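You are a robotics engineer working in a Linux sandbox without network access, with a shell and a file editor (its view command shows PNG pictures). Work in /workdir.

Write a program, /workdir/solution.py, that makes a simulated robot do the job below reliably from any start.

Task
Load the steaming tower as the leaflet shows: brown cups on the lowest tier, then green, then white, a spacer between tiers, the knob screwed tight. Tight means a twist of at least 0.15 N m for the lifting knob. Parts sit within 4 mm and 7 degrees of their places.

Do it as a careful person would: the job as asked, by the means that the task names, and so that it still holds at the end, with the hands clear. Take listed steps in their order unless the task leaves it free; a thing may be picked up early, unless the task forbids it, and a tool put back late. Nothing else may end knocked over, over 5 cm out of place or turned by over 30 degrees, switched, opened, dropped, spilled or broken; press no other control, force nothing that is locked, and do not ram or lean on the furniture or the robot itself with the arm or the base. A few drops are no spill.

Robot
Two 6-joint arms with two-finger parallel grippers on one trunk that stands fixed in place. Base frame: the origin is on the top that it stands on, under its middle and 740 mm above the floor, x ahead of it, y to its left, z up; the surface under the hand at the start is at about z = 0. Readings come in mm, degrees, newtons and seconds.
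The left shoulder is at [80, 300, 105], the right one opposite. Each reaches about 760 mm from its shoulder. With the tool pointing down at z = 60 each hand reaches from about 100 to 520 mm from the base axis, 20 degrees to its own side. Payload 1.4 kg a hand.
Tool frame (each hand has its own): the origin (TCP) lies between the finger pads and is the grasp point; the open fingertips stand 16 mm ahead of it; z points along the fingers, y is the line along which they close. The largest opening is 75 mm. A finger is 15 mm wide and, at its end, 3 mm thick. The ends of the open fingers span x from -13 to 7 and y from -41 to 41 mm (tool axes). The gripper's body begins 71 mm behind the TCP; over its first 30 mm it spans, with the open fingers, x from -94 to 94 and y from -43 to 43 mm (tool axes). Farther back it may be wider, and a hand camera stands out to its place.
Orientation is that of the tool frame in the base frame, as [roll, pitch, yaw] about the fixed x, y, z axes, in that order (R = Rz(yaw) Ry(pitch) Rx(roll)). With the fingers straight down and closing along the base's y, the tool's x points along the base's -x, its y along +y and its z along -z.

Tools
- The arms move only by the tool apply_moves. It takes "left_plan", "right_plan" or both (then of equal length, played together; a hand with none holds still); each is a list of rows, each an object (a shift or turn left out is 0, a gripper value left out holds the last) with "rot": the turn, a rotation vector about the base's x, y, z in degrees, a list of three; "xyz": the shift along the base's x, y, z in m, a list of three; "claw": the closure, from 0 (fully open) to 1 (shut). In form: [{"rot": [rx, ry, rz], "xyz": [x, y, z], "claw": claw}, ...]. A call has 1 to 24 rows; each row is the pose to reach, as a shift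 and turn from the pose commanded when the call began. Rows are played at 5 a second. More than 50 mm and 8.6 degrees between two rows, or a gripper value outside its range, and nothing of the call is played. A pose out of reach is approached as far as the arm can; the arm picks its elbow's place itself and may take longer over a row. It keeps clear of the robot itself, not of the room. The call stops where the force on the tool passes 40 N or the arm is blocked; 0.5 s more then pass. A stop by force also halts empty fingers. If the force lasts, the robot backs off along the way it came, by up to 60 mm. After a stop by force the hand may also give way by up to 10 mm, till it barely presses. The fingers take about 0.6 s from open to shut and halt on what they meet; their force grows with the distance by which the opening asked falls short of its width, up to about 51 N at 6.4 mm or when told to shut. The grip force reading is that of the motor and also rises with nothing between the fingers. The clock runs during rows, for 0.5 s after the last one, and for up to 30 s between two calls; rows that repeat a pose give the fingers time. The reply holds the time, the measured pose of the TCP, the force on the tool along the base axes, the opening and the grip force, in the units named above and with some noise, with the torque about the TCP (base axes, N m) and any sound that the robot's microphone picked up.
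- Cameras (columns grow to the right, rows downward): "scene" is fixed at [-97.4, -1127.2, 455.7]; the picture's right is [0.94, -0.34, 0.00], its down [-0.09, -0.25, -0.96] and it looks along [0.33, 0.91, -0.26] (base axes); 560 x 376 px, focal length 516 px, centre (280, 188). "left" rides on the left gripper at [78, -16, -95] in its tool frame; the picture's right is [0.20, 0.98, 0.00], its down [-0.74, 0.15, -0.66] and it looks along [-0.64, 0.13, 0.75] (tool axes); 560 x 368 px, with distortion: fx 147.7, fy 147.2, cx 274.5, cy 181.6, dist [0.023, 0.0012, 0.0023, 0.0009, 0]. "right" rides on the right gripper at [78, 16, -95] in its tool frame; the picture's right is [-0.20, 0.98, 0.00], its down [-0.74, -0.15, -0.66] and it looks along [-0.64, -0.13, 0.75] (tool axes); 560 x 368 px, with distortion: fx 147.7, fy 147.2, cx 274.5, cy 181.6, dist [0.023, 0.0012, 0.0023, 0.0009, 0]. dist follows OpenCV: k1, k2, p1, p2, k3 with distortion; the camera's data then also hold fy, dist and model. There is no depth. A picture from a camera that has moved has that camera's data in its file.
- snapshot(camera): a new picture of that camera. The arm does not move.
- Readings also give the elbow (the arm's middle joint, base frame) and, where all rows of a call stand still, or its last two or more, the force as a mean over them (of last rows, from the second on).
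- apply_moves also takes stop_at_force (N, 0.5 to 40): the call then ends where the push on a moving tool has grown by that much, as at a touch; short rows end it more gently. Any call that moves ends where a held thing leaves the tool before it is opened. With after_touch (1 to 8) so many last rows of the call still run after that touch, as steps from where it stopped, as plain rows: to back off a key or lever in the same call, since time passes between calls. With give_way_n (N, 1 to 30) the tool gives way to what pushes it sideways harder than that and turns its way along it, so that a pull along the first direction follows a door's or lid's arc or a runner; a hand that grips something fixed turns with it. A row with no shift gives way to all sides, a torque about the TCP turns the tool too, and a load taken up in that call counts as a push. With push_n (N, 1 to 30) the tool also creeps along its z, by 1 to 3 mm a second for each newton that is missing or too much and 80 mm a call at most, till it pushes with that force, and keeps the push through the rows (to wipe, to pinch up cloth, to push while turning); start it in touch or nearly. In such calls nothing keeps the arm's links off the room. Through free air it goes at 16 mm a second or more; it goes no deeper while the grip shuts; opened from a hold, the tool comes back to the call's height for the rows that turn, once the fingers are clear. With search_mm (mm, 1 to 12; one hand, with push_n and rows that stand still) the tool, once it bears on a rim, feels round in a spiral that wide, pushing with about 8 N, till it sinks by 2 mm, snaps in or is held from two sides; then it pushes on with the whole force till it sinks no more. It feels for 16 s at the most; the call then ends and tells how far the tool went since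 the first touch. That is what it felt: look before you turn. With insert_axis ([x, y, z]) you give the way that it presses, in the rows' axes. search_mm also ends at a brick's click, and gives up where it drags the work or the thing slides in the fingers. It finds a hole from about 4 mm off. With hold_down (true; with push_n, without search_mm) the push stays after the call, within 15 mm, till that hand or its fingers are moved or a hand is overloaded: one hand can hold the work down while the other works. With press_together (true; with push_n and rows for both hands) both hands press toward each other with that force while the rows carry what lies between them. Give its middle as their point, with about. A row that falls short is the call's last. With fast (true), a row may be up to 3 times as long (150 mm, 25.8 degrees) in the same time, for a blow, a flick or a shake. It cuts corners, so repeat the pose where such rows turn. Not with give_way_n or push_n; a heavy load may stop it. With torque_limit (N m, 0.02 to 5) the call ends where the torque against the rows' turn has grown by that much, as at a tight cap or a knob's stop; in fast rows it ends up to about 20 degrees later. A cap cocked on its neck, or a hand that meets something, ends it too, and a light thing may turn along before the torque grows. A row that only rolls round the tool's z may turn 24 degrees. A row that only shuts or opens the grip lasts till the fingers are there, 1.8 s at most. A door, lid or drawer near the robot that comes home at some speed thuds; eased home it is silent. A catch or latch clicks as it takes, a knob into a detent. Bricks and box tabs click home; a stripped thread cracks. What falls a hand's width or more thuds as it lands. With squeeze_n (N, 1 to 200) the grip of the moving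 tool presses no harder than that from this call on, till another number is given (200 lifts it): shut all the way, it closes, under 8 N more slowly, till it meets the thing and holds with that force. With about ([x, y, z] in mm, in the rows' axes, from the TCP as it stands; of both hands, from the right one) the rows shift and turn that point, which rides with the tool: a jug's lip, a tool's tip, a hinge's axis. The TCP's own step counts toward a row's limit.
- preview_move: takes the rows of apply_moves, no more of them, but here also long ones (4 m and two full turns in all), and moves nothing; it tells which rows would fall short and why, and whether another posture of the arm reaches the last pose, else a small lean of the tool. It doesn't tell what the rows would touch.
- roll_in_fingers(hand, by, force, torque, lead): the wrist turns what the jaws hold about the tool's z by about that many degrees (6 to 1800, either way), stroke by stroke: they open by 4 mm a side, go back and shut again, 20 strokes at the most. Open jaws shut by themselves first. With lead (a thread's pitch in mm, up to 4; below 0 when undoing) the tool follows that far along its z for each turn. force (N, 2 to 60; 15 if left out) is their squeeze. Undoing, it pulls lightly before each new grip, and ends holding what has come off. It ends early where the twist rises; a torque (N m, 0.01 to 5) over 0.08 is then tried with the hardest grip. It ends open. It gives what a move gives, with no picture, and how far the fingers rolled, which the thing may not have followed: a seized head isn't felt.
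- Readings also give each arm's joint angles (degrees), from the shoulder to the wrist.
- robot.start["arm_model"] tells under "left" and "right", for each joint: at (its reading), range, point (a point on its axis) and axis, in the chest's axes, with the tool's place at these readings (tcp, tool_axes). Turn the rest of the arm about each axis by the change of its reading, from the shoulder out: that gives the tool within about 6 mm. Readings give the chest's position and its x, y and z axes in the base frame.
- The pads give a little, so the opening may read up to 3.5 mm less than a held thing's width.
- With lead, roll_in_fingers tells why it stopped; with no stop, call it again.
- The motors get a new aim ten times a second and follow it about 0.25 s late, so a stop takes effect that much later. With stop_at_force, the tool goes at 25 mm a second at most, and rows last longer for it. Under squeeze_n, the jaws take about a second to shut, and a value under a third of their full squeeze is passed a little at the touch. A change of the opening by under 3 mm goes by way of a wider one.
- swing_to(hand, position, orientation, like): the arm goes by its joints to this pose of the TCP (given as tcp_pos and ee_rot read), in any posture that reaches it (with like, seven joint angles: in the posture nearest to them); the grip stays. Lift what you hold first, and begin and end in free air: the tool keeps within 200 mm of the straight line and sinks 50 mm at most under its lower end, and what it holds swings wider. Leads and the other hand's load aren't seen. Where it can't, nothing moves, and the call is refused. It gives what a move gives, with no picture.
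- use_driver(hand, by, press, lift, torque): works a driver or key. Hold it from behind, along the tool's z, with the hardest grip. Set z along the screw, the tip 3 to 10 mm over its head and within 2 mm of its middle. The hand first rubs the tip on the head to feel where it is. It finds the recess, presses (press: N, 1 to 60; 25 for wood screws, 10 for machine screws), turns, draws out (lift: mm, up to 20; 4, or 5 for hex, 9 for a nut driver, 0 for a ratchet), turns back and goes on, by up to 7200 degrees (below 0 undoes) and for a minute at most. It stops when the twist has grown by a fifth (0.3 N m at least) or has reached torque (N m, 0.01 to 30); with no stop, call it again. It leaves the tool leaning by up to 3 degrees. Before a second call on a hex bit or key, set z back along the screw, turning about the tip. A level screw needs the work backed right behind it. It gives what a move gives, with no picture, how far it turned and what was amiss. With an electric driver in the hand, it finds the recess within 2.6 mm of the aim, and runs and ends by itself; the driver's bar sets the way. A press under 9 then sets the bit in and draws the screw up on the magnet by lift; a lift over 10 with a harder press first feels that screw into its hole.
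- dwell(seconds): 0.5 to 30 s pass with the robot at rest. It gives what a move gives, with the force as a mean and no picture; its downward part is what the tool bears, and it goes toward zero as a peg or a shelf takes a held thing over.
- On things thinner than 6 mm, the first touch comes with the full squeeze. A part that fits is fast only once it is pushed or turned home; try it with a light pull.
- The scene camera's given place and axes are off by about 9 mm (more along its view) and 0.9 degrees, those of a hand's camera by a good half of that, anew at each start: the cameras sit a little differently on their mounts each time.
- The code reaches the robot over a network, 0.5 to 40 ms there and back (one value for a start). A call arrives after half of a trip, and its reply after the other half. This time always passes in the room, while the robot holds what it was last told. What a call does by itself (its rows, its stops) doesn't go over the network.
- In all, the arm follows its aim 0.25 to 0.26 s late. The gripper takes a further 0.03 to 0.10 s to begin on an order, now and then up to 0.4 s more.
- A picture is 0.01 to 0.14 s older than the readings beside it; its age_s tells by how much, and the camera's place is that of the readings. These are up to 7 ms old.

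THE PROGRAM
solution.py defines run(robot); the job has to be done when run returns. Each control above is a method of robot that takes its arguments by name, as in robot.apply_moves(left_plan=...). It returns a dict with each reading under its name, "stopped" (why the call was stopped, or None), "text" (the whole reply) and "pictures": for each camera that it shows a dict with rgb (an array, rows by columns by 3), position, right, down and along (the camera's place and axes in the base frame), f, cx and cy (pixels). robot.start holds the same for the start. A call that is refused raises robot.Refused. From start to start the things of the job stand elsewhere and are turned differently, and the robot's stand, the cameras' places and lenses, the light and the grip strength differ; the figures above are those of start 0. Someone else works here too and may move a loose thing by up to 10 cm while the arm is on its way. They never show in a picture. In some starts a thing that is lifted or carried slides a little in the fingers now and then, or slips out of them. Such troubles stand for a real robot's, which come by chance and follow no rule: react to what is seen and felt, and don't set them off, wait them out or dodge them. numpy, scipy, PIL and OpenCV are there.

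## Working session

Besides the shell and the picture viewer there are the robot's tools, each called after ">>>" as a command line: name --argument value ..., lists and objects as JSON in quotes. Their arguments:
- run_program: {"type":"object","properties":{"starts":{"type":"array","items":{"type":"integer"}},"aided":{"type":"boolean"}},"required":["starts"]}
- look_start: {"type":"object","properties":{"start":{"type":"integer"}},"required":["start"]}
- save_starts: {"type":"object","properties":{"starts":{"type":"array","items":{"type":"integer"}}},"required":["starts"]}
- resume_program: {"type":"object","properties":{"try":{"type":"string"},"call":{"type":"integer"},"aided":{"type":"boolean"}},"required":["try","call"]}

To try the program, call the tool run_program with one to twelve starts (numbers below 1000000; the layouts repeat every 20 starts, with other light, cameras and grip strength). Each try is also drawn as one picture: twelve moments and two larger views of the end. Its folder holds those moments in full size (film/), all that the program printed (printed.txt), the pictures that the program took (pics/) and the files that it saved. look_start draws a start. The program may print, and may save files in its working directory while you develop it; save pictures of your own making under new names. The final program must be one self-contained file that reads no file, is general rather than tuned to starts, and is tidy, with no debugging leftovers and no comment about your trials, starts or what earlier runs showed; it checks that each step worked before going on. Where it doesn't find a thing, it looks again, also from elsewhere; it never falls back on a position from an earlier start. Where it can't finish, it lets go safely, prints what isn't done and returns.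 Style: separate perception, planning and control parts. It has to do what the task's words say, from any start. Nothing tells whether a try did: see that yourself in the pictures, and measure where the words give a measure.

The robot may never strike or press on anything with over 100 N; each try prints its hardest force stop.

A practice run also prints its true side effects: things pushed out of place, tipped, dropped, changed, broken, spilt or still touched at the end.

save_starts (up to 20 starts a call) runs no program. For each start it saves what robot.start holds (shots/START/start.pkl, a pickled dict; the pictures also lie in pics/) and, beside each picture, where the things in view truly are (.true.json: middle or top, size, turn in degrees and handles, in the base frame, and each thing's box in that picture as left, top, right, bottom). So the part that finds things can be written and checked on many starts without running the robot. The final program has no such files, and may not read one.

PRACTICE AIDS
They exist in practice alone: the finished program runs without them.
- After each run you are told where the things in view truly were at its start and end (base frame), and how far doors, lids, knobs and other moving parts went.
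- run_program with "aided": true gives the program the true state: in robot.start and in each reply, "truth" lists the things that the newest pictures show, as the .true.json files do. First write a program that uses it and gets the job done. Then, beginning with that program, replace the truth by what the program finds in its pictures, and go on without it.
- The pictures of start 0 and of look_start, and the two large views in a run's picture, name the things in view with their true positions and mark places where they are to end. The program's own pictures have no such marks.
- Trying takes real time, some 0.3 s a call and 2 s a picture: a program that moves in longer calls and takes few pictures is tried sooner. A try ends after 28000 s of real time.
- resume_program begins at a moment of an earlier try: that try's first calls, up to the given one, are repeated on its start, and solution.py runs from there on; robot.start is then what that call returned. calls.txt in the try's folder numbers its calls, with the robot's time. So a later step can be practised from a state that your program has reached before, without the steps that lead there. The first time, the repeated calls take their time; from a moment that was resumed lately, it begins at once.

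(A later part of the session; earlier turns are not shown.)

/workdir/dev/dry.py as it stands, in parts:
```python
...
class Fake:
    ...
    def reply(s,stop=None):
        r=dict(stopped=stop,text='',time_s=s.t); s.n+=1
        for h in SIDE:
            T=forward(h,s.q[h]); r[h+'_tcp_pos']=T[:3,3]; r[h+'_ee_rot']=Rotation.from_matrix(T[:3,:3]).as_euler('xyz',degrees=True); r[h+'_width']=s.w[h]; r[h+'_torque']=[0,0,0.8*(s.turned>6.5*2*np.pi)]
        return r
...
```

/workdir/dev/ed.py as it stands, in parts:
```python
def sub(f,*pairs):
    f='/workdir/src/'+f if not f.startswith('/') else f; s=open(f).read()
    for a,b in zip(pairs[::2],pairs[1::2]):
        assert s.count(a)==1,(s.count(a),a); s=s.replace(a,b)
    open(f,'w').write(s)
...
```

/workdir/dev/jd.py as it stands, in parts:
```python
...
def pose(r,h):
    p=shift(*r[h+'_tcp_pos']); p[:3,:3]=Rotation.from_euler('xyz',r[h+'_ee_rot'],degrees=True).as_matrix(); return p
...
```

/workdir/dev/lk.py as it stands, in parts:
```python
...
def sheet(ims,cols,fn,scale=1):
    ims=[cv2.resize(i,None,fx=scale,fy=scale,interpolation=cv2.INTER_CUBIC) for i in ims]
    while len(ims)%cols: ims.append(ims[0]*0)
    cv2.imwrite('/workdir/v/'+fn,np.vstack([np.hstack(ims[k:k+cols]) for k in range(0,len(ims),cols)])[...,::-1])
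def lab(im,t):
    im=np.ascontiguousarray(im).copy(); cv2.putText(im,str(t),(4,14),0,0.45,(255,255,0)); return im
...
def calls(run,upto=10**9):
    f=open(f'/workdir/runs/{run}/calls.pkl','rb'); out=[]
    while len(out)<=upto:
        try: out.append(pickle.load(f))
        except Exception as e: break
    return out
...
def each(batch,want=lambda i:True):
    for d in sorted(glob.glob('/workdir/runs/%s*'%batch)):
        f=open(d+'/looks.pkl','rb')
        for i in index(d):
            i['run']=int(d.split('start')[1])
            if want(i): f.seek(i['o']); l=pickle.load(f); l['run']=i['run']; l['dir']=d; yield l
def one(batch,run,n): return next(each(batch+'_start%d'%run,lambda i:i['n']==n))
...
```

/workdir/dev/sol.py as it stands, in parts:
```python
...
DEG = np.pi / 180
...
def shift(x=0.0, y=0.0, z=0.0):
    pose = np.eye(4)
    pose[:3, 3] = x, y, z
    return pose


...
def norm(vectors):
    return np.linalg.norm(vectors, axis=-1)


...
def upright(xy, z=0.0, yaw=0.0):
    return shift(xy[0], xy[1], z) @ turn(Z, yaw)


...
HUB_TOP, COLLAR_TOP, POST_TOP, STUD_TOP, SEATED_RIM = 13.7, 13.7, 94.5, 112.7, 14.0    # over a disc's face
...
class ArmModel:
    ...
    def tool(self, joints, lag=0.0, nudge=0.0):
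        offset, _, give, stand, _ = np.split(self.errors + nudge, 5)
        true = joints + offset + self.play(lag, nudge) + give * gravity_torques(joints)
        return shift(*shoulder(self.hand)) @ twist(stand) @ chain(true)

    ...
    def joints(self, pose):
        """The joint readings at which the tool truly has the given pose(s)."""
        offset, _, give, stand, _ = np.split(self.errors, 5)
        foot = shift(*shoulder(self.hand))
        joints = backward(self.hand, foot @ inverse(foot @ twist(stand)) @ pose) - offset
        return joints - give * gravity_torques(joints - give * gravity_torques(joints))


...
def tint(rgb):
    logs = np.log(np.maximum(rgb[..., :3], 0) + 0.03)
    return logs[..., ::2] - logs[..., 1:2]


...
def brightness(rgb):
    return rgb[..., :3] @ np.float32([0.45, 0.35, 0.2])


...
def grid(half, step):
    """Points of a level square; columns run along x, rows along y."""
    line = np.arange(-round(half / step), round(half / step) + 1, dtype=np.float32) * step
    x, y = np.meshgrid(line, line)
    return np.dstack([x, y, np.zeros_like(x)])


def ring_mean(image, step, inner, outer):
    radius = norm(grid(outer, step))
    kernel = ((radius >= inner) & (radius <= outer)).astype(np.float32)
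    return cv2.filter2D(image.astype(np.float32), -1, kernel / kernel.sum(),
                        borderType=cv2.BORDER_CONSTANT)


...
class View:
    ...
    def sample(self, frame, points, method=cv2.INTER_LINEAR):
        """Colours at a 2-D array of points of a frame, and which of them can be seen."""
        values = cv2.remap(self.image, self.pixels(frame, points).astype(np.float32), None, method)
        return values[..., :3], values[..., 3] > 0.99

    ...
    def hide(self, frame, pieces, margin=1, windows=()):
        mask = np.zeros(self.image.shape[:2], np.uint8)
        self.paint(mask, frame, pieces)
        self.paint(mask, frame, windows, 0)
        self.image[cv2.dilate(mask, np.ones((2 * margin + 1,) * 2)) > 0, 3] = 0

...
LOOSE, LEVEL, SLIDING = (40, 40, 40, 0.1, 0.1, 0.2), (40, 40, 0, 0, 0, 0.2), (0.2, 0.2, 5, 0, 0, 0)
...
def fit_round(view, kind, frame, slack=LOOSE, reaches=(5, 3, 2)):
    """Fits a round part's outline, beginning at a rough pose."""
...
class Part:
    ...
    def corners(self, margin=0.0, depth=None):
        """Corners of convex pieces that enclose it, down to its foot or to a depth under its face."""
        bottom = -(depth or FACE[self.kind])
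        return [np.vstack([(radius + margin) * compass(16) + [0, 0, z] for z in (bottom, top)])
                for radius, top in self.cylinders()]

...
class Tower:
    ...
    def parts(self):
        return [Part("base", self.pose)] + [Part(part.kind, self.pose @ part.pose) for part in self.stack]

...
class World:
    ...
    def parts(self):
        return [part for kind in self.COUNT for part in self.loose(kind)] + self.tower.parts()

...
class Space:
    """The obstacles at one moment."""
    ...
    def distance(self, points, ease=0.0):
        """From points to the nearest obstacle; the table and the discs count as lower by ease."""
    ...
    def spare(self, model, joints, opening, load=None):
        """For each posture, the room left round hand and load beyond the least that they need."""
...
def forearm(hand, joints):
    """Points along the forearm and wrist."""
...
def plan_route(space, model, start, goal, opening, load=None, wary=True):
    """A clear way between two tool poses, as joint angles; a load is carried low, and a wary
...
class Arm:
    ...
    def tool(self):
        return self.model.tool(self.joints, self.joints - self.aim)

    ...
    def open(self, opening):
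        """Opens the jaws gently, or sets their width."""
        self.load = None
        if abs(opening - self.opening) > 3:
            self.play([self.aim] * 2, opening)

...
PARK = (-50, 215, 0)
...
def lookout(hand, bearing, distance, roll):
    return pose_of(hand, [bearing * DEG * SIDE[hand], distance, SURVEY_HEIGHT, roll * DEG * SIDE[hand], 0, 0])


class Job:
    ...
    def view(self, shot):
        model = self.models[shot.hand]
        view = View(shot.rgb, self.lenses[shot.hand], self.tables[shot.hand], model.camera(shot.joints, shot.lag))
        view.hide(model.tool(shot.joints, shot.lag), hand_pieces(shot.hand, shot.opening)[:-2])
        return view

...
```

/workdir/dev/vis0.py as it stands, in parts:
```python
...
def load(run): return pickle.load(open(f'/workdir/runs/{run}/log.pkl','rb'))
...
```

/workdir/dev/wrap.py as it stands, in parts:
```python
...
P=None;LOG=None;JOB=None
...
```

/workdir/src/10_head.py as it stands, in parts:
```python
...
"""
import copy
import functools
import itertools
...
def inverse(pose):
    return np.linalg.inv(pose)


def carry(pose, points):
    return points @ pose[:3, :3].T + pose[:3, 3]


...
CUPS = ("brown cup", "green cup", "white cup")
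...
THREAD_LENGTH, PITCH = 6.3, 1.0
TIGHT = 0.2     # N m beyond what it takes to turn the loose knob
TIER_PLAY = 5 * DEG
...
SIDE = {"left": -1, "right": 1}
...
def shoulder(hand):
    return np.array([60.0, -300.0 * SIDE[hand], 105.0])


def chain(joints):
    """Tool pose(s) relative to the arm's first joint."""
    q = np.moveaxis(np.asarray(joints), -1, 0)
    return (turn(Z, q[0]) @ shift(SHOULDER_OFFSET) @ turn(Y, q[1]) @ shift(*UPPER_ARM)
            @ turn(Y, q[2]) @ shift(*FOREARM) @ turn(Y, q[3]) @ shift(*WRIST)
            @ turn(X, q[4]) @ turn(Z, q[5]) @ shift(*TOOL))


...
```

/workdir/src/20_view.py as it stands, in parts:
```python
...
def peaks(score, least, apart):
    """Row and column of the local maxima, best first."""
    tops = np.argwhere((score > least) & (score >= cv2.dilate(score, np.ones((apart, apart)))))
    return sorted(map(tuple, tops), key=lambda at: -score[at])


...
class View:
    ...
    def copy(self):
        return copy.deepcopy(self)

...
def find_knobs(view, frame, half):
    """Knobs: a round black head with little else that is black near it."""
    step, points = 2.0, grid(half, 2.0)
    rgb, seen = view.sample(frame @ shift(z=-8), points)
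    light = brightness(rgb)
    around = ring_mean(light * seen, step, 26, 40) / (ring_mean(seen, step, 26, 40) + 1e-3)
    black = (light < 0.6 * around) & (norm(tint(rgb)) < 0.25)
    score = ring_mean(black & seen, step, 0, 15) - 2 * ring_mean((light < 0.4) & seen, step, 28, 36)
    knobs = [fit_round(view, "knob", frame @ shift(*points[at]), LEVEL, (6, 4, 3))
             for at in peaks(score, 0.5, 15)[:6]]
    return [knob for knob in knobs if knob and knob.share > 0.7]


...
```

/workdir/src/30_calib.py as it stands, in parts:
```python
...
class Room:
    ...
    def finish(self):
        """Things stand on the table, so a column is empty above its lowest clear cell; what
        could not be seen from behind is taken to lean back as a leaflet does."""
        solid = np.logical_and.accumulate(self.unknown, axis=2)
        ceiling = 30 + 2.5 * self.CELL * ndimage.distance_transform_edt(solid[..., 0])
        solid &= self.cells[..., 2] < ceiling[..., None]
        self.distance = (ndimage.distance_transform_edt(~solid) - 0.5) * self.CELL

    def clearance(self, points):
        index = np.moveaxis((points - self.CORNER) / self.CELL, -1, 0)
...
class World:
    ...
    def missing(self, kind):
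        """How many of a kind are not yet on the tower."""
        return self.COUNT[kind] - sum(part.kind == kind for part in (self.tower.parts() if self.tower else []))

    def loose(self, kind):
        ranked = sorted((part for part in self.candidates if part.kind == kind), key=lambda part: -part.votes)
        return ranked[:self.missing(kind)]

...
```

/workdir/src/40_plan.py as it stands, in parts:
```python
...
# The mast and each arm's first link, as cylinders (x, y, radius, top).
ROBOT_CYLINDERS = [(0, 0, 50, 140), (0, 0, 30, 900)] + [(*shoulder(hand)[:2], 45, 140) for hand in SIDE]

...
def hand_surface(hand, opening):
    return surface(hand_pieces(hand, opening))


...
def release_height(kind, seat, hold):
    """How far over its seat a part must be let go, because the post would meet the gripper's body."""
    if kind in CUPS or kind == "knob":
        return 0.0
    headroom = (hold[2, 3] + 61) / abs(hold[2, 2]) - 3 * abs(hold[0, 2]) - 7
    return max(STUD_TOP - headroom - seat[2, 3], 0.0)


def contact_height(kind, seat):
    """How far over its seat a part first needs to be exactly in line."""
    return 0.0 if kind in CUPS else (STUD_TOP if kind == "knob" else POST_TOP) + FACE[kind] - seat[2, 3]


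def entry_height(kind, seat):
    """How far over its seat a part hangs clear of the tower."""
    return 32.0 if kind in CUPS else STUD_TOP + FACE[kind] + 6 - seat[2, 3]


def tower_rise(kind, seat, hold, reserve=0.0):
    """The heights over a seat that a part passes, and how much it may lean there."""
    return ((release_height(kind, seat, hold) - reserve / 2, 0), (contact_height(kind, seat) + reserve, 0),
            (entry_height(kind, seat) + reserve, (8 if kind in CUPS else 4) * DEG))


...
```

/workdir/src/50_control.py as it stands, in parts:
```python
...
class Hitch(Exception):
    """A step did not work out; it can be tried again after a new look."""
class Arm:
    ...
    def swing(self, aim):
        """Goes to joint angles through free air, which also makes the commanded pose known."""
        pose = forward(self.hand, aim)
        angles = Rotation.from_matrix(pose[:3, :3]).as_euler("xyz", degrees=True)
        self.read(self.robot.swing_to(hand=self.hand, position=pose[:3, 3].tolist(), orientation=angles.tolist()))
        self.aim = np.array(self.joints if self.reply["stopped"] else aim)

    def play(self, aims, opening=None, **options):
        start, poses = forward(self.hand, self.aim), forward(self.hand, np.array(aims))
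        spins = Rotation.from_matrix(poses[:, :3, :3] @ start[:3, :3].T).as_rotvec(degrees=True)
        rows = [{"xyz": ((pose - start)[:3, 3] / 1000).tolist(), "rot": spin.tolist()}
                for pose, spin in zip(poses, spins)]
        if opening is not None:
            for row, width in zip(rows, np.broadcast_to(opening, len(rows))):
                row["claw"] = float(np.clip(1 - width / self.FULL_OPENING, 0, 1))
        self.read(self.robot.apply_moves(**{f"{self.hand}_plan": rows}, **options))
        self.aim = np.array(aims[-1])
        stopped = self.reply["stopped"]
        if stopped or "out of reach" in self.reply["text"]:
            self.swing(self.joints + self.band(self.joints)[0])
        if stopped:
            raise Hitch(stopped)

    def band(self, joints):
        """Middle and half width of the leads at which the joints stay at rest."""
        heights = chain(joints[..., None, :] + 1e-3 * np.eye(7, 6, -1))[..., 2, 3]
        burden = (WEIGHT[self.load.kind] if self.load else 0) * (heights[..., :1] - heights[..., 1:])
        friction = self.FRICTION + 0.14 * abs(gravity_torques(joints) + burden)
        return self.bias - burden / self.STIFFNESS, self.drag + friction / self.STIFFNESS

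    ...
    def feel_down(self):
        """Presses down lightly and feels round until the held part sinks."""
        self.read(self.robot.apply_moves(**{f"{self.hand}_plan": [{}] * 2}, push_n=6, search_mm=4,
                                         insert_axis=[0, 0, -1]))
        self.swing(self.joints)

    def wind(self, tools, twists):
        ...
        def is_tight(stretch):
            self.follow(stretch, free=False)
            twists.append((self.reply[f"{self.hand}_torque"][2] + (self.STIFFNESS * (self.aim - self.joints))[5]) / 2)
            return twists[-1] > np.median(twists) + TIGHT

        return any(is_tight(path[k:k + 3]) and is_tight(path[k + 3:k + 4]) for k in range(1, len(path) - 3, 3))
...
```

View /workdir/v/lk.png

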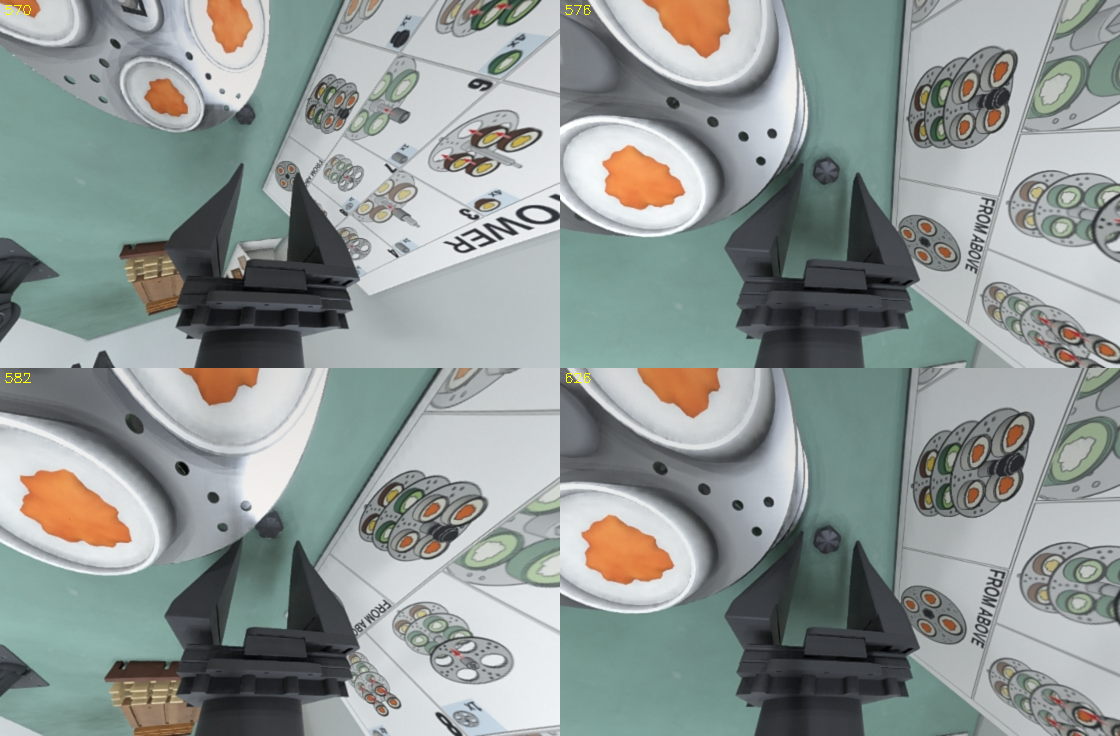

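```bash
cd /workdir/dev; cat > q.py <<'E'
from lk import *
import sol,re
for d in sorted(glob.glob('/workdir/runs/01[34]*')):
    for k,(n,kw,r) in enumerate(calls(d.split('/')[-1])):
        for l in r.get('text','').split('\n'):
            if 'out of reach' in l: h=l.split()[0]; print(d[-12:],k,h,r[h+'_tcp_pos'],r[h+'_joint angles'],l.split('can:')[1][:110])
for n in (576,626):
    l=one('014',112,n); j=l['job']; v=j.view(l['shot'])
    for p in j.world.tower.parts(): v.hide(p.pose,p.corners())
    frame=upright((450,140),28); step, points = 2.0, grid(60, 2.0)
    rgb, seen = v.sample(frame @ shift(z=-8), points); light=brightness(rgb)
    around = ring_mean(light * seen, step, 26, 40) / (ring_mean(seen, step, 26, 40) + 1e-3)
    black = (light < 0.6 * around) & (norm(tint(rgb)) < 0.25)
    print(around[30,30],light[30,20:41:2],ring_mean(black & seen, step, 0, 15).max(),ring_mean((light < 0.4) & seen, step, 28, 36)[30,30],fit_round(v,'knob',frame,LEVEL,(6,4,3)).share)
l=one('014',115,349); j=l['job']; j.world.room=pickle.load(open(l['dir']+'/room.pkl','rb')); a=j.arms['left']; S=Space(j.world)
print(S.spare(a.model,a.joints[None],a.opening),S.distance(forearm('left',a.joints[None])))
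tr=sol.trace;U=[DEG,1,1,DEG,DEG,DEG]; out=[]
def t2(m,st,l):
    J=tr(m,st,l); bad=np.isnan(J).any(1)
    if not bad.any(): sp=S.spare(m,J,a.opening); out.append((sp.min(),st/U,sp))
    return J
sol.trace=t2; plan_route(S,a.model,a.tool,lookout('left',*PARK),a.opening)
for o in sorted(out,key=lambda o:-o[0])[:1]: print(*[np.round(x) for x in o],sep='\n')
E
python q.py
```

```text
013_start104 187 left [330.5, -43.5, 78.9] [53.7, 28.4, 0.0, 79.4, 54.1, 103.2, 32.2]  row 1 (row 1: the arm can't take that pose from this posture; short by 0.0 mm and 3.0 degrees)
014_start112 55 right [259.2, -223.9, 184.0] [21.2, -4.7, 0.0, 95.1, 86.4, 90.2, -0.5]  row 4 (row 4: joint 4 at its end (1 is at the shoulder); short by 9.0 mm and 2.0 degrees)
014_start112 278 left [148.1, -153.0, 36.5] [84.9, 45.3, 0.0, 61.9, 76.3, 91.9, -108.7]  row 1 (row 1: the arm would meet the robot's body; short by 8.0 mm and 1.0 degrees)
014_start112 281 left [147.9, -153.0, 36.8] [84.9, 45.2, 0.0, 61.9, 76.3, 92.0, -108.8]  row 1 (row 1: the arm would meet the robot's body; short by 12.0 mm and 1.0 degrees)
014_start112 283 left [147.3, -153.0, 36.8] [85.0, 45.2, 0.0, 61.9, 76.3, 92.0, -108.8]  row 1 (row 1: the arm would meet the robot's body; short by 15.0 mm and 1.0 degrees)
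014_start115 220 right [134.7, -393.1, 42.0] [-52.8, -23.3, 0.0, 141.8, 61.1, 94.1, 20.2]  row 1 (row 1: the arm would meet the robot's body; short by 7.0 mm and 0.0 degrees)
014_start115 222 right [135.1, -393.0, 37.2] [-52.6, -23.3, 0.0, 142.9, 59.8, 94.1, 20.2]  row 1 (row 1: the arm would meet the robot's body; short by 6.0 mm and 0.0 degrees)
014_start115 225 right [136.0, -394.1, 36.7] [-52.7, -23.3, 0.0, 143.0, 59.4, 94.1, 20.2]  row 1 (row 1: the arm would meet the robot's body; short by 10.0 mm and 1.0 degrees)
014_start115 227 right [135.8, -393.8, 34.3] [-52.7, -23.3, 0.0, 143.5, 58.8, 94.1, 20.2]  row 1 (row 1: the arm would meet the robot's body; short by 10.0 mm and 1.0 degrees)
014_start116 204 left [309.9, -37.9, 81.1] [55.3, 28.4, 0.0, 78.2, 59.1, 102.0, 30.1]  row 1 (row 1: the arm can't take that pose from this posture; short by 0.0 mm and 4.0 degrees)
014_start116 345 left [308.8, -39.2, 125.2] [54.6, 35.9, 0.0, 56.0, 82.2, 104.0, 53.1]  row 1 (row 1: the arm can't take that pose from this posture; short by 0.0 mm and 3.0 degrees)
014_start117 235 left [311.7, -45.4, 82.3] [55.0, 27.3, 0.0, 79.9, 56.0, 100.9, 32.6]  row 1 (row 1: the arm can't take that pose from this posture; short by 0.0 mm and 3.0 degrees)
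014_start119 228 right [158.3, -285.5, 79.2] [-5.1, -31.0, 0.0, 137.5, 74.3, 90.7, 34.9]  row 18 (row 18: the arm would meet the robot's body; short by 4.0 mm and 0.0 degrees)
014_start123 244 right [141.4, -348.5, 60.3] [-38.3, -31.6, 0.0, 141.8, 69.3, 91.6, 22.9]  row 2 (row 2: the arm would meet the robot's body; short by 8.0 mm and 0.0 degrees)
014_start123 247 right [143.6, -348.5, 48.6] [-38.4, -30.4, 0.0, 144.0, 66.1, 91.1, 22.9]  row 1 (row 1: the arm would meet the robot's body; short by 12.0 mm and 1.0 degrees)
014_start123 249 right [145.1, -349.9, 47.7] [-38.4, -30.4, 0.0, 144.1, 65.5, 91.2, 23.0]  row 1 (row 1: the arm would meet the robot's body; short by 13.0 mm and 1.0 degrees)
014_start123 252 right [145.9, -350.5, 45.3] [-38.4, -30.3, 0.0, 144.6, 64.6, 91.1, 22.9]  row 1 (row 1: the arm would meet the robot's body; short by 11.0 mm and 1.0 degrees)
014_start123 254 right [146.8, -350.9, 43.4] [-38.3, -30.1, 0.0, 145.0, 64.0, 91.2, 23.0]  row 1 (row 1: the arm would meet the robot's body; short by 11.0 mm and 0.0 degrees)
014_start124 189 left [333.4, -44.5, 79.4] [53.5, 28.8, 0.0, 78.6, 54.3, 103.2, 32.3]  row 1 (row 1: the arm can't take that pose from this posture; short by 0.0 mm and 3.0 degrees)
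014_start124 327 left [333.2, -43.2, 121.7] [53.7, 28.4, 0.0, 69.7, 63.3, 103.7, 32.3]  row 1 (row 1: the arm can't take that pose from this posture; short by 0.0 mm and 3.0 degrees)
0.7286698 [0.59 0.4  0.51 0.54 0.52 0.66 0.64 0.48 0.35 0.63 0.68] 0.4124294 0.0075 1.0
0.65297174 [0.56 0.46 0.41 0.47 0.49 0.57 0.54 0.39 0.35 0.47 0.58] 0.40677965 0.015 0.9791666666666666
[9.72] [[286.14 285.69 290.97 301.71 317.35 337.22 319.41 329.62]]
-49.0
[[-61. 512. 148. -15.  34.  -1.]
 [-61. 512. 148. -15.  34.  -1.]
 [ 50. 215. 185.   0.   0.  -0.]
 [ 50. 215. 185.   0.   0.  -0.]]
[  3.   4.   9.  16.  20.  31.  35.  35.  35.  36.  37.  37.  37.  42.  50.  54.  63.  71.  77.  85.  91.  97. 104. 109. 112. 113. 116. 119. 123. 128. 132. 136. 139. 142. 145. 148. 150. 151. 152. 152. 152. 153. 153.
 153. 150. 143. 137. 131. 125. 118. 112. 106. 100.  93.  88.  82.  76.  71.  65.  59.  54.  48.  43.  38.  33.  27.  21.  15.   9.   3.  -2.  -8. -10. -10. -11. -11. -11. -11. -11. -11. -11. -15. -20. -24. -29. -33.
 -35. -38. -39. -41. -45. -48. -49. -49. -49. -49. -49. -49. -49. -49.]
```

```bash
cd /workdir/runs; for s in 114 115 117 118 120 123 128; do echo == $s; grep -E "PLAN|HITCH|STOPPED|SEARCH|SOUND" 014_start$s/log.txt | grep -B1 -A1 HITCH | grep -v "clear way" | cut -c1-110 | head -n 9; done; cd ../dev; cat > q.py <<'E'
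from lk import *
import re
ims=[]
for s in (115,117,118,128):
    for line in open(f'/workdir/runs/014_start{s}/log.txt'):
        if 'HITCH' in line and ('spacer' in line or 'its seat' in line):
            n=int(line[1:].split()[0]); l=list(each('014_start%d'%s,lambda i:n-3<=i['n']<=n))[-1]; ims.append(lab(l['shot'].rgb,(s,l['n']))); print(s,l['n'],[(t['centre'],t['tilt']) for t in l['truth'] if 'spacer' in t['name']])
sheet(ims,3,'lk.png',0.85)
E
python q.py
```

```text
== 114
[224 348] PLAN green cup left cost 12 [244.2 -92.5] tilt 10 seat [50.  0. 57.] spot None
[239 376] HITCH in bring the seat is out of reach with this grasp
[249 386] PLAN green cup left cost 12 [247.8 -98.1] tilt 0 seat [ 0. 50. 57.] spot None
== 115
[291 416] PLAN spacer right cost 3 [305.6 -39.8] tilt 5 seat [ 0.   0.  82.7] spot None
[296 427] HITCH in confirm the spacer is not where it was
[298 428] PLAN spacer right cost 6 [305.6 -39.5] tilt -5 seat [ 0.   0.  82.7] spot None
--
[349 493] PLAN white cup right cost 10 [ 231.1 -399.6] tilt 0 seat [  0.8  50.  100. ] spot None
[352 512] PLAN white cup right cost 11 [ 449.6 -293. ] tilt 5 seat [ 50.   -0.8 100. ] spot None
[354 529] PLAN white cup right cost 11 [ 430.  -482.7] tilt 5 seat [ 50.   -0.8 100. ] spot None
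[356 546] PLAN white cup right cost 11 [ 231.1 -399.6] tilt 0 seat [  0.8  50.  100. ] spot None
[358 561] PLAN white cup right cost 11 [ 231.1 -399.6] tilt 0 seat [  0.8  50.  100. ] spot None
== 117
[84 139] PLAN brown cup right cost 10 [ 418.  -281.1] tilt 0 seat [50.  0. 14.] spot None
[109 169] HITCH in lower the brown cup does not reach its seat
[119 182] PLAN brown cup right cost 11 [ 334.4 -367.1] tilt 0 seat [-50.   0.  14.] spot None
== 118
[304 450] PLAN spacer right cost 2 [145.1  97.7] tilt 10 seat [ 0.   0.  82.7] spot None
[312 468] HITCH in pick the fingers missed the spacer
[315 471] PLAN spacer left cost 12 [395.4 133.1] tilt 25 seat [ 0.   0.  82.7] spot None
[321 489] HITCH in confirm the spacer is not where it was
[323 490] PLAN spacer left cost 18 [666.2 262.9] tilt 40 seat [ 0.   0.  82.7] spot None
[326 498] HITCH in confirm the spacer is not where it was
[328 499] PLAN spacer right cost 2 [140.7  19. ] tilt 10 seat [ 0.   0.  82.7] spot None
== 120
[58 84] PLAN brown cup left cost 11 [213.1 -84.9] tilt 5 seat [ -0. -50.  14.] spot None
[71 127] HITCH in bring the seat is out of reach with this grasp
[81 137] PLAN brown cup right cost 11 [ 333.9 -291.4] tilt 5 seat [50.  0. 14.] spot None
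== 123
[122 190] PLAN brown cup right cost 13 [ 499.2 -280.4] tilt 0 seat [-50.   0.  14.] spot None
[133 209] HITCH in bring the seat is out of reach with this grasp
[143 218] PLAN brown cup right cost 13 [ 500.5 -281.9] tilt 0 seat [-50.   0.  14.] spot None
== 128
[164 255] PLAN spacer left cost 10 [288.6 316.1] tilt 15 seat [ 0.   0.  39.7] spot None
[169 271] HITCH in confirm the spacer is not where it was
[171 272] PLAN spacer left cost 10 [321.9 395.3] tilt 15 seat [ 0.   0.  39.7] spot None
--
[309 472] PLAN spacer left cost 3 [154.4 205.9] tilt 5 seat [ 0.   0.  82.7] spot None
[317 495] HITCH in confirm the spacer is not where it was
[319 496] PLAN spacer left cost 3 [154.2 206.9] tilt 15 seat [ 0.   0.  82.7] spot None
--
[365 557] PLAN white cup left cost 11 [333.4   5.2] tilt 0 seat [-50.    0.8 100. ] spot None
115 296 [([307.0, -38.0, 13.0], 0), ([315.0, -151.0, 46.0], 0)]
117 109 [([266.0, 73.0, 13.0], 0), ([198.0, 117.0, 13.0], 0)]
118 311 [([336.0, -54.0, 46.0], 0), ([140.0, 18.0, 13.0], 0)]
118 321 [([336.0, -54.0, 46.0], 0), ([140.0, 18.0, 13.0], 0)]
118 326 [([336.0, -54.0, 46.0], 0), ([140.0, 18.0, 13.0], 0)]
128 169 [([320.0, 396.0, 13.0], 0), ([154.0, 206.0, 13.0], 0)]
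128 317 [([284.0, 146.0, 46.0], 0), ([154.0, 206.0, 13.0], 0)]
```

View /workdir/v/lk.png

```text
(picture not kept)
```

```bash
cd /workdir/runs; sed -n '/^\[9[2-9] /,/^\[110 /p' 014_start117/log.txt | cut -c1-125 | head -24; grep -B4 "out of reach with" 014_start1{14,20,23,28}/log.txt | grep hold | cut -c1-140; echo; grep -h PLACED 014*/log.txt | wc -l; for s in 114 116 124; do grep wind 014_start$s/log.txt | tail -n 2 | cut -c1-260; done
```

```text
[92 154]   closed 51.2 10.8
[94 156]   glide z76.6 miss [-1.6  0.1 -1.7] [-0.1  0.3  0.1] F [ 0.1  0.  -1.9] w 51.2
[95 156]   hold [-1.2  0.2  5.6] d [-0.   0.2  0. ] [-0.  0.  0.] w 51.2
[97 158]   hold [-1.2  0.3  5.6] d [-0.  0.  0.] [-0.  0.  0.] w 51.2
[97 158]   track 28 [-0.4  0.8  0.1]
[99 160]   hold [-1.2  0.3  5.6] d [0. 0. 0.] [-0.  0.  0.] w 51.2
[99 160]   track 32 [ 0.2 -0.8 -0.1]
[100 162]   glide z46.9 miss [-3.6 -1.9  2.2] [-0.7  0.8  0. ] F [1.5 0.7 3.8] w 51.2
[101 163]   glide z46.9 miss [-3.6 -1.9  2. ] [-0.8  0.7 -0. ] F [-0.3 -0.   3.2] w 51.2
[102 164]   glide z46.9 miss [-3.2 -1.9  1.8] [-0.8  0.7 -0. ] F [-0.6 -0.2  2.6] w 51.2
[103 165]   glide z46.9 miss [-3.3 -1.7  1.5] [-0.8  0.7  0. ] F [-1.5 -1.4  2.6] w 51.2
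[104 166]   glide z38.9 miss [-1.   0.4  6.3] [-0.5  0.3  0. ] F [-1.7 -0.8  2.7] w 51.2
[105 166]   hold [-1.2  0.3  5.6] d [ 0.  0. -0.] [-0.  0.  0.] w 51.2
[106 168]   glide z38.9 miss [1.3 1.2 3.3] [-0.5  0.1  0. ] F [-0.7 -0.9  2.8] w 51.1
[107 168]   hold [-1.2  0.3  5.6] d [ 0. -0.  0.] [-0. -0.  0.] w 51.1
[108 169]   glide z38.9 miss [0.6 0.4 3.4] [-0.6  0.3 -0. ] F [-1.3 -0.8  1.9] w 51.1
[109 169]   hold [-1.2  0.3  5.6] d [0. 0. 0.] [-0. -0.  0.] w 51.1
[109 169] HITCH in lower the brown cup does not reach its seat
[109 169] RECOVER
[110 172]   glide z170.0 miss [ 2.2  3.2 -1.4] [ 4.8 -6.1  0.2] F [3.5 2.5 1.7] w 51.1
014_start114/log.txt-[239 376]   hold [-1.6 -0.4  1.3] d [-0.  -0.4 -0. ] [ 0.  0. -0.] w 51.0
014_start120/log.txt-[71 127]   hold [-2.5 -0.2  2.4] d [-0.  -0.2 -0. ] [ 0.  0. -0.] w 51.2
014_start123/log.txt-[133 209]   hold [-1.   0.   0.8] d [-0.  0. -0.] [ 0.  0. -0.] w 51.1
014_start128/log.txt-[375 572]   hold [-2.9 -0.2  2.1] d [-0.  -0.2  0.2] [-0.  0. -0.] w 51.1

180
[722 1146]   wind False of 160 did 149 z 147.1 F [-0.6  1.9  1.9] T 0.04 lag6 1.1 [12 13 15 11 14 10 12 11 13 13 11 14 12 11 11] [('tower ', -1.7, -3.8, 66.0, -89.0, 0)]
[737 1171]   wind True of 160 did 138 z 147.4 F [0.4 0.6 5.7] T 0.3 lag6 2.4 [11 14 12 11 11 10  9 13 12 14 16 17 26 32 36] [('tower ', -1.2, -5.5, 66.0, -89.0, 0)]
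[666 1020]   wind False of 210 did 194 z 145.9 F [2.6 1.9 2.9] T 0.06 lag6 1.3 [15 11 11 12 13 13 14 14 14 13 10 14 15 13 14] [('tower ', 1.2, -1.4, 66.0, -89.0, 0)]
[679 1044]   wind True of 210 did 92 z 148.0 F [ 0.  -0.2  6. ] T 0.37 lag6 3.4 [14 14 13 10 14 15 13 14 14 12 17 18 26 40 47] [('tower ', 1.3, 1.6, 66.0, -89.0, 0)]
[660 1004]   wind False of 160 did 149 z 146.6 F [-1.6 -0.5  3.8] T 0.07 lag6 1.3 [12 16 14 16 16 10 14 15 15 15 15 14 15 18 15] [('tower ', 2.4, -0.9, 66.0, -93.0, 0)]
[675 1029]   wind True of 160 did 122 z 146.1 F [0.8 0.3 7.5] T 0.43 lag6 3.5 [15 15 14 15 18 15  9 13 12 14 17 22 33 50 51] [('tower ', 1.0, 0.5, 66.0, -93.0, 0)]
```

```bash
cd /workdir/dev; python - <<'E'
from ed import *
sub('30_calib.py','''        ceiling = 30 + 2.5 * self.CELL * ndimage.distance_transform_edt(solid[..., 0])
''','''        ceiling = 30 + 2.5 * self.CELL * ndimage.distance_transform_edt(solid[..., 0])
        for hand in SIDE:
            swept = norm(self.cells[..., 0, :2] - shoulder(hand)[:2]) < 340
            ceiling[swept] = np.minimum(ceiling[swept], 120)
''','''key=lambda part: -part.votes)
        return ranked[:self.missing(kind)]''','''key=lambda part: part.votes)
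        return ranked[::-1][:self.missing(kind)]''')
sub('20_view.py','black = (light < 0.6 * around)','black = (light < 0.72 * around)','peaks(score, 0.5, 15)[:6]]\n    return [knob','peaks(score, 0.45, 15)[:6]]\n    return [knob')
sub('40_plan.py','''ROBOT_CYLINDERS = [(0, 0, 50, 140), (0, 0, 30, 900)] + [(*shoulder(hand)[:2], 45, 140) for hand in SIDE]''',
'''ROBOT_CYLINDERS = [(0, 0, 50, 140), (0, 0, 30, 900),
                   *((*shoulder(hand)[:2], *size) for hand in SIDE for size in ((45, 140), (38, 200)))]''',
'''    """The heights over a seat that a part passes, and how much it may lean there."""
    return ((release_height(kind, seat, hold) - reserve / 2, 0), (contact_height(kind, seat) + reserve, 0),
            (entry_height(kind, seat) + reserve, (8 if kind in CUPS else 4) * DEG))''',
'''    """The heights over a seat that a part passes, and how much it may lean there."""
    lean = 0 if reserve else 2.5 * DEG
    return ((release_height(kind, seat, hold) - reserve / 2, lean), (contact_height(kind, seat) + reserve, lean),
            (entry_height(kind, seat) + reserve, lean + (8 if kind in CUPS else 4) * DEG))''')
sub('50_control.py','''        self.aim = np.array(aims[-1])
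        stopped = self.reply["stopped"]
        if stopped or "out of reach" in self.reply["text"]:
            self.swing(self.joints + self.band(self.joints)[0])
        if stopped:
            raise Hitch(stopped)
''','''        way_back, self.aim = [*aims[::-1], self.aim], np.array(aims[-1])
        stopped = self.reply["stopped"]
        if stopped or "out of reach" in self.reply["text"]:
            self.retake(way_back)
        if stopped:
            raise Hitch(stopped)

    def retake(self, way_back=()):
        """Makes the commanded pose known again after the robot has changed it."""
        for aim in (self.joints + self.band(self.joints)[0], *way_back):
            with contextlib.suppress(self.robot.Refused):
                if norm((chain(aim) - chain(self.joints))[:3, 3]) < 50:
                    return self.swing(aim)
        self.aim = self.joints.copy()
''','''        self.swing(self.joints)
''','''        self.retake()
''','''            return twists[-1] > np.median(twists) + TIGHT
''','''            grown = np.array(twists[-3:]) - np.median(twists)
            return grown[-1] > 1.5 * TIGHT or grown.min() > TIGHT
''')
sub('10_head.py','import copy\n','import contextlib\nimport copy\n','TIGHT = 0.2 ','TIGHT = 0.15')
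E
python build.py; cat > q.py <<'E'
from lk import *
l=one('014',117,105); j=l['job']; j.world.room=pickle.load(open(l['dir']+'/room.pkl','rb')); a=j.arms['right']; S=Space(j.world)
loc=hand_surface('right',52); P=carry(a.tool,loc); d=S.distance(P)
for k in np.argsort(d)[[0,1,2,4,8,16]]: print(loc[k],P[k],d[k])
print(carry(inverse(a.tool),S.post),j.world.tower.pose[:3,3],[t['centre'] for t in l['truth'][:5]])
E
python q.py; cat ex1.py | head -40
```

```text
[ -5. -26.  16.] [380.3  -67.15  29.1 ] 9.803741
[  4.09 -26.    16.  ] [373.09 -72.69  29.23] 9.928949
[  5. -26.  16.] [372.37 -73.24  29.24] 9.941469
[ 4.09 26.   16.  ] [341.43 -31.44  29.46] 10.155983
[  5.23 -26.    13.18] [372.22 -73.37  32.06] 12.7624855
[  41.52   14.   -104.09] [320.68 -63.15 149.99] 17.99353
[ 39.47  30.13 -86.05] [312.24 -49.19  19.3 ] [[313.0, -50.0, 66.0], [335.0, -367.0, 13.0], [312.0, -1.0, 20.0], [499.0, -280.0, 13.0], [359.0, -52.0, 28.0]]
import traceback,os
from sol import *
import wrap as W
from wrap import say,v6
def run(robot):
    robot=W.install(robot)
    try: go(robot)
    except Exception: W.LOG.write(traceback.format_exc()); W.LOG.flush()
def tr(): return [(x['name'][:5],x['centre'],x['yaw']) for x in W.P.truth or [] if x['centre'][2]>30]
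def go(robot):
    job=Job(robot); job.survey(); tower=job.world.tower
    kind='knob'; seat=shift(z=99.7+28)
    tower.seats=lambda k:[seat]
    move=Planner(job.world,job.models,kind).choose(); arm=job.arms[move.hand]; del tower.seats
    builtin=os.getcwd().endswith('45')
    if builtin: move.hold=pinch(kind,0)@turn(Z,yaw_of(inverse(pinch(kind,0))@move.hold))
    job.pick(arm,move.part,move.hold); load=arm.load
    seat=job.bring(arm,[move.seat]); hc=contact_height(kind,seat)
    tower.track(job.check_load(arm),widely=False); say(tr())
    def text(): return [l for l in arm.reply['text'].split('\n') if ': [' not in l and '_' not in l.split(':')[0]]
    def rep(t):
        r=arm.reply; h=arm.hand; tx=text(); job.look(arm); p=inverse(tower.pose)@arm.tool@load.pose
        say('>',t,p[:3,3]-[0,0,28],'yaw %.0f'%(yaw_of(p)/DEG),'w',arm.opening,'lag6 %.1f'%((arm.aim-arm.joints)[5]/DEG),'F',np.array(r.get(h+'_mean force',r[h+'_wrist_force'])),'T',r[h+'_torque'][2],tr(),tx)
    out=tower.pose[:2,3]-shoulder(arm.hand)[:2]
    def at(z,yaw): return upright(tower.pose[:2,3],19.3+z+28)@turn(Z,yaw)@inverse(load.pose)
    y0=-stance_of(arm.hand,at(112,0))[3]; ys=y0+np.arange(110,-111,-5)*DEG
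    J=reach(arm.model,at(113,ys)); ok=Space(job.world).spare(arm.model,J,40)>-5; ys=ys[ok]; say('range',(ys[[0,-1]]-y0)/DEG,len(ys))
    n=(len(ys)-1)//9*9+1 if len(ys)>9 else len(ys); ys=ys[(len(ys)-n)//2:][:n]
    if builtin: ys=ys[n//2:]
    true=at(112.7,ys[0]); job.travel(arm,raised(true,17),wary=False)
    pts=[(0,0,0),*(1.2*compass(4)),*(2.4*compass(6))]
    for k,p in enumerate(pts+pts[:1]):
        goal=shift(*p)@true; hover=arm.model.tool(nodded(reach(arm.model,goal[None],3*DEG)[0],6))
        arm.settle(hover,0.8,tries=5,lean=5*DEG)
        arm.nod(-8-arm.miss(goal)[2],free=False); rep('peck')
        if k==len(pts) or (k>len(pts) and arm.miss(goal)[2]<-2): break
        if arm.miss(goal)[2]<-2 and not builtin: break
        arm.nod(7-arm.miss(goal)[2],free=False)
    arm.nod(-8,free=False); rep('push')
    if arm.miss(goal)[2]>-2:
```

```bash
cd /workdir/dev; cat > q.py <<'E'
from lk import *
out=[]
for b in ('013','014'):
  for l in each(b,lambda i:'lower' in i['tag'] and i['load'] in CUPS[:1]):
    j=l['job']; a=j.arms[l['shot'].hand]; t=j.world.tower
    p=carry(inverse(a.tool)@t.pose,np.array([0,0,STUD_TOP]))*[1,SIDE[a.hand],1]; c=(inverse(t.pose)@a.tool@a.load.pose)[:3,3]
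    out.append((np.arctan2(p[1],p[0])/DEG,*p,c[2]-14,a.reply.get(a.hand+'_mean force')[2],l['run'],SIDE[a.hand]))
for o in sorted(out):
    if abs(o[0])<75: print(np.round(o,1).tolist())
E
python q.py
```

```text
[-63.2, 22.4, -44.5, -94.3, 2.3, 5.4, 102.0, 1.0]
[-62.5, 23.1, -44.2, -93.4, 0.3, 1.4, 111.0, 1.0]
[-61.6, 23.6, -43.8, -93.8, 0.4, 1.3, 107.0, 1.0]
[-61.6, 21.7, -40.1, -94.9, 1.5, 2.4, 104.0, 1.0]
[-61.6, 24.8, -45.9, -92.8, 2.6, 0.6, 114.0, 1.0]
[-61.3, 23.8, -43.6, -92.4, 0.6, 0.4, 112.0, -1.0]
[-60.3, 24.5, -42.9, -92.7, 0.8, 1.2, 120.0, 1.0]
[-60.0, 23.8, -41.1, -94.4, 0.9, 0.3, 118.0, 1.0]
[-59.6, 23.6, -40.3, -93.8, 0.9, 0.4, 107.0, 1.0]
[-59.4, 23.7, -40.1, -90.5, 2.2, 0.3, 112.0, -1.0]
[-59.3, 24.9, -41.8, -93.8, 0.1, 1.9, 117.0, 1.0]
[-59.1, 24.8, -41.5, -94.8, 0.0, 0.3, 110.0, 1.0]
[-59.1, 26.1, -43.6, -93.6, -0.1, 0.5, 114.0, 1.0]
[-58.9, 25.7, -42.6, -93.4, 0.6, 1.6, 113.0, 1.0]
[-58.5, 25.4, -41.5, -94.6, 0.1, 1.0, 116.0, 1.0]
[-58.5, 25.2, -41.0, -94.1, 0.7, 0.4, 101.0, 1.0]
[-58.3, 25.4, -41.2, -94.8, 0.3, 2.0, 119.0, 1.0]
[-58.2, 24.6, -39.7, -93.1, 0.3, 2.2, 124.0, 1.0]
[-57.7, 27.5, -43.6, -93.8, 1.3, 1.5, 115.0, 1.0]
[-57.3, 18.6, -29.1, -97.6, 0.8, 0.1, 111.0, 1.0]
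[-57.2, 25.6, -39.8, -94.7, -0.3, 0.9, 123.0, 1.0]
[-54.0, 28.5, -39.2, -93.6, 0.5, 3.4, 101.0, 1.0]
[-51.3, 32.1, -40.1, -92.2, 0.6, 0.3, 115.0, 1.0]
[-49.0, 28.3, -32.5, -96.7, 0.5, 0.2, 118.0, 1.0]
[-47.0, 34.2, -36.6, -92.4, 0.3, 1.3, 103.0, 1.0]
[-46.2, 34.7, -36.1, -94.1, -0.4, 1.0, 123.0, 1.0]
[-46.1, 28.6, -29.8, -97.8, 0.6, 0.2, 111.0, -1.0]
[-45.5, 30.4, -30.9, -96.6, -0.5, 1.9, 124.0, 1.0]
[-44.8, 28.9, -28.8, -96.9, 0.5, 1.5, 104.0, 1.0]
[-44.2, 35.1, -34.2, -94.3, 1.5, 2.2, 102.0, 1.0]
[-43.9, 26.7, -25.7, -99.0, -0.0, 1.3, 113.0, -1.0]
[-42.3, 44.4, -40.3, -85.8, 0.7, 1.4, 106.0, 1.0]
[-40.9, 54.9, -47.5, -77.1, 1.9, -0.1, 108.0, 1.0]
[-40.2, 55.4, -46.8, -75.8, 3.2, 0.3, 108.0, 1.0]
[-38.6, 41.2, -32.9, -92.8, -0.3, 0.7, 116.0, 1.0]
[-38.4, 57.7, -45.7, -76.5, 0.9, 0.5, 128.0, 1.0]
[-38.1, 39.3, -30.8, -93.1, -1.0, 1.1, 117.0, 1.0]
[-36.7, 27.3, -20.4, -98.0, 1.3, 0.6, 100.0, 1.0]
[-36.5, 27.4, -20.3, -99.6, 0.1, 0.6, 120.0, 1.0]
[-35.7, 35.0, -25.1, -96.6, 1.3, 0.7, 100.0, -1.0]
[-35.5, 35.2, -25.1, -96.4, 0.2, 0.3, 120.0, -1.0]
[-35.4, 42.3, -30.1, -89.3, 0.1, 0.1, 110.0, 1.0]
[-23.1, 47.5, -20.3, -91.6, 0.7, 1.3, 119.0, 1.0]
[-0.4, 46.8, -0.4, -94.2, 1.8, 1.2, 106.0, 1.0]
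[1.0, 65.9, 1.2, -84.6, 1.4, 0.2, 105.0, 1.0]
[1.4, 50.5, 1.3, -93.1, 0.3, 0.8, 128.0, 1.0]
[4.5, 45.8, 3.6, -92.9, -0.0, -0.1, 108.0, 1.0]
[6.9, 64.1, 7.7, -83.3, 2.0, 0.2, 109.0, 1.0]
[22.8, 46.6, 19.6, -93.2, -0.3, 1.7, 112.0, -1.0]
[23.9, 46.2, 20.4, -91.9, 0.4, 0.0, 115.0, 1.0]
[26.9, 41.1, 20.8, -92.9, 1.6, 0.1, 105.0, 1.0]
[29.2, 43.5, 24.3, -93.9, 1.0, 0.8, 109.0, -1.0]
[29.2, 43.6, 24.4, -93.2, -0.1, 1.0, 123.0, 1.0]
[30.0, 42.8, 24.7, -90.7, 1.7, 0.6, 105.0, -1.0]
[30.0, 44.3, 25.6, -93.1, 0.7, 0.1, 102.0, 1.0]
[30.4, 42.6, 25.0, -95.0, 0.8, 2.1, 101.0, 1.0]
[30.6, 42.4, 25.0, -94.0, -0.4, 1.9, 107.0, 1.0]
[31.5, 40.2, 24.6, -93.1, -0.1, 1.6, 103.0, 1.0]
[35.8, 40.0, 28.9, -93.5, 0.7, 0.1, 118.0, 1.0]
[36.0, 40.4, 29.4, -93.8, -0.6, 1.0, 117.0, 1.0]
[36.3, 41.4, 30.4, -89.3, 3.3, 2.8, 117.0, 1.0]
[37.1, 40.9, 30.9, -89.0, 3.4, 1.9, 117.0, 1.0]
[37.4, 39.5, 30.1, -86.0, 6.3, 2.7, 117.0, 1.0]
[37.9, 38.1, 29.6, -91.8, 2.1, -0.1, 116.0, 1.0]
[38.6, 35.8, 28.5, -92.7, 2.0, 0.6, 108.0, 1.0]
[39.8, 34.4, 28.6, -93.3, 1.6, 0.5, 109.0, 1.0]
[40.3, 36.5, 30.9, -94.0, 0.0, -0.0, 128.0, 1.0]
[46.8, 33.4, 35.5, -95.0, -0.2, 0.6, 110.0, 1.0]
[48.1, 40.8, 45.5, -86.6, 1.1, 2.1, 109.0, -1.0]
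[52.0, 30.2, 38.6, -92.4, -0.1, 1.0, 119.0, 1.0]
[52.8, 26.5, 34.9, -97.8, -0.9, 0.7, 124.0, 1.0]
[53.2, 34.5, 46.2, -88.5, 0.9, 0.5, 105.0, -1.0]
[53.3, 25.8, 34.6, -97.0, 1.1, 0.1, 104.0, 1.0]
[53.4, 27.1, 36.5, -91.0, 2.2, 0.3, 100.0, 1.0]
[55.1, 24.5, 35.0, -93.1, 4.8, 0.5, 111.0, 1.0]
[55.4, 24.2, 35.1, -95.4, 2.2, 0.6, 111.0, 1.0]
[56.6, 26.5, 40.1, -94.1, 0.2, 2.4, 117.0, 1.0]
[57.4, 25.6, 40.0, -94.9, 0.3, 0.3, 124.0, 1.0]
[57.5, 26.2, 41.1, -93.9, 0.5, -0.4, 114.0, -1.0]
[57.6, 26.8, 42.2, -92.4, 0.9, 0.9, 128.0, -1.0]
[57.8, 27.3, 43.3, -91.6, -0.1, -0.1, 110.0, 1.0]
[58.1, 26.0, 41.9, -93.9, -0.2, -0.8, 118.0, 1.0]
[58.2, 25.8, 41.6, -93.4, 0.1, 1.0, 116.0, 1.0]
[58.3, 25.4, 41.2, -92.3, 0.8, 0.3, 115.0, 1.0]
[58.4, 24.0, 39.1, -93.8, 0.5, 0.4, 119.0, 1.0]
[58.7, 24.6, 40.4, -92.6, 0.7, 0.2, 108.0, -1.0]
[59.0, 24.7, 41.2, -93.4, 0.4, 0.1, 114.0, 1.0]
[59.1, 25.5, 42.6, -92.4, 1.0, 0.5, 112.0, -1.0]
[59.7, 24.1, 41.3, -95.4, -0.3, 1.5, 123.0, 1.0]
[60.2, 23.2, 40.5, -94.3, 0.6, 0.8, 101.0, 1.0]
[60.8, 22.8, 40.8, -96.3, -0.1, 0.7, 103.0, 1.0]
[60.8, 21.6, 38.6, -95.7, 0.1, -0.0, 120.0, 1.0]
[60.8, 23.4, 42.0, -96.1, 1.0, 2.8, 107.0, 1.0]
[61.7, 23.7, 44.1, -93.5, 0.1, 1.3, 113.0, 1.0]
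[62.1, 23.0, 43.4, -95.4, 0.6, 2.8, 104.0, 1.0]
[62.3, 21.8, 41.6, -94.5, 1.2, 0.8, 106.0, 1.0]
[62.5, 20.3, 39.1, -96.3, -0.2, 1.1, 113.0, 1.0]
[64.0, 21.4, 43.9, -94.4, 1.9, 4.1, 102.0, 1.0]
[64.3, 21.0, 43.7, -93.3, 0.3, 2.5, 106.0, -1.0]
```

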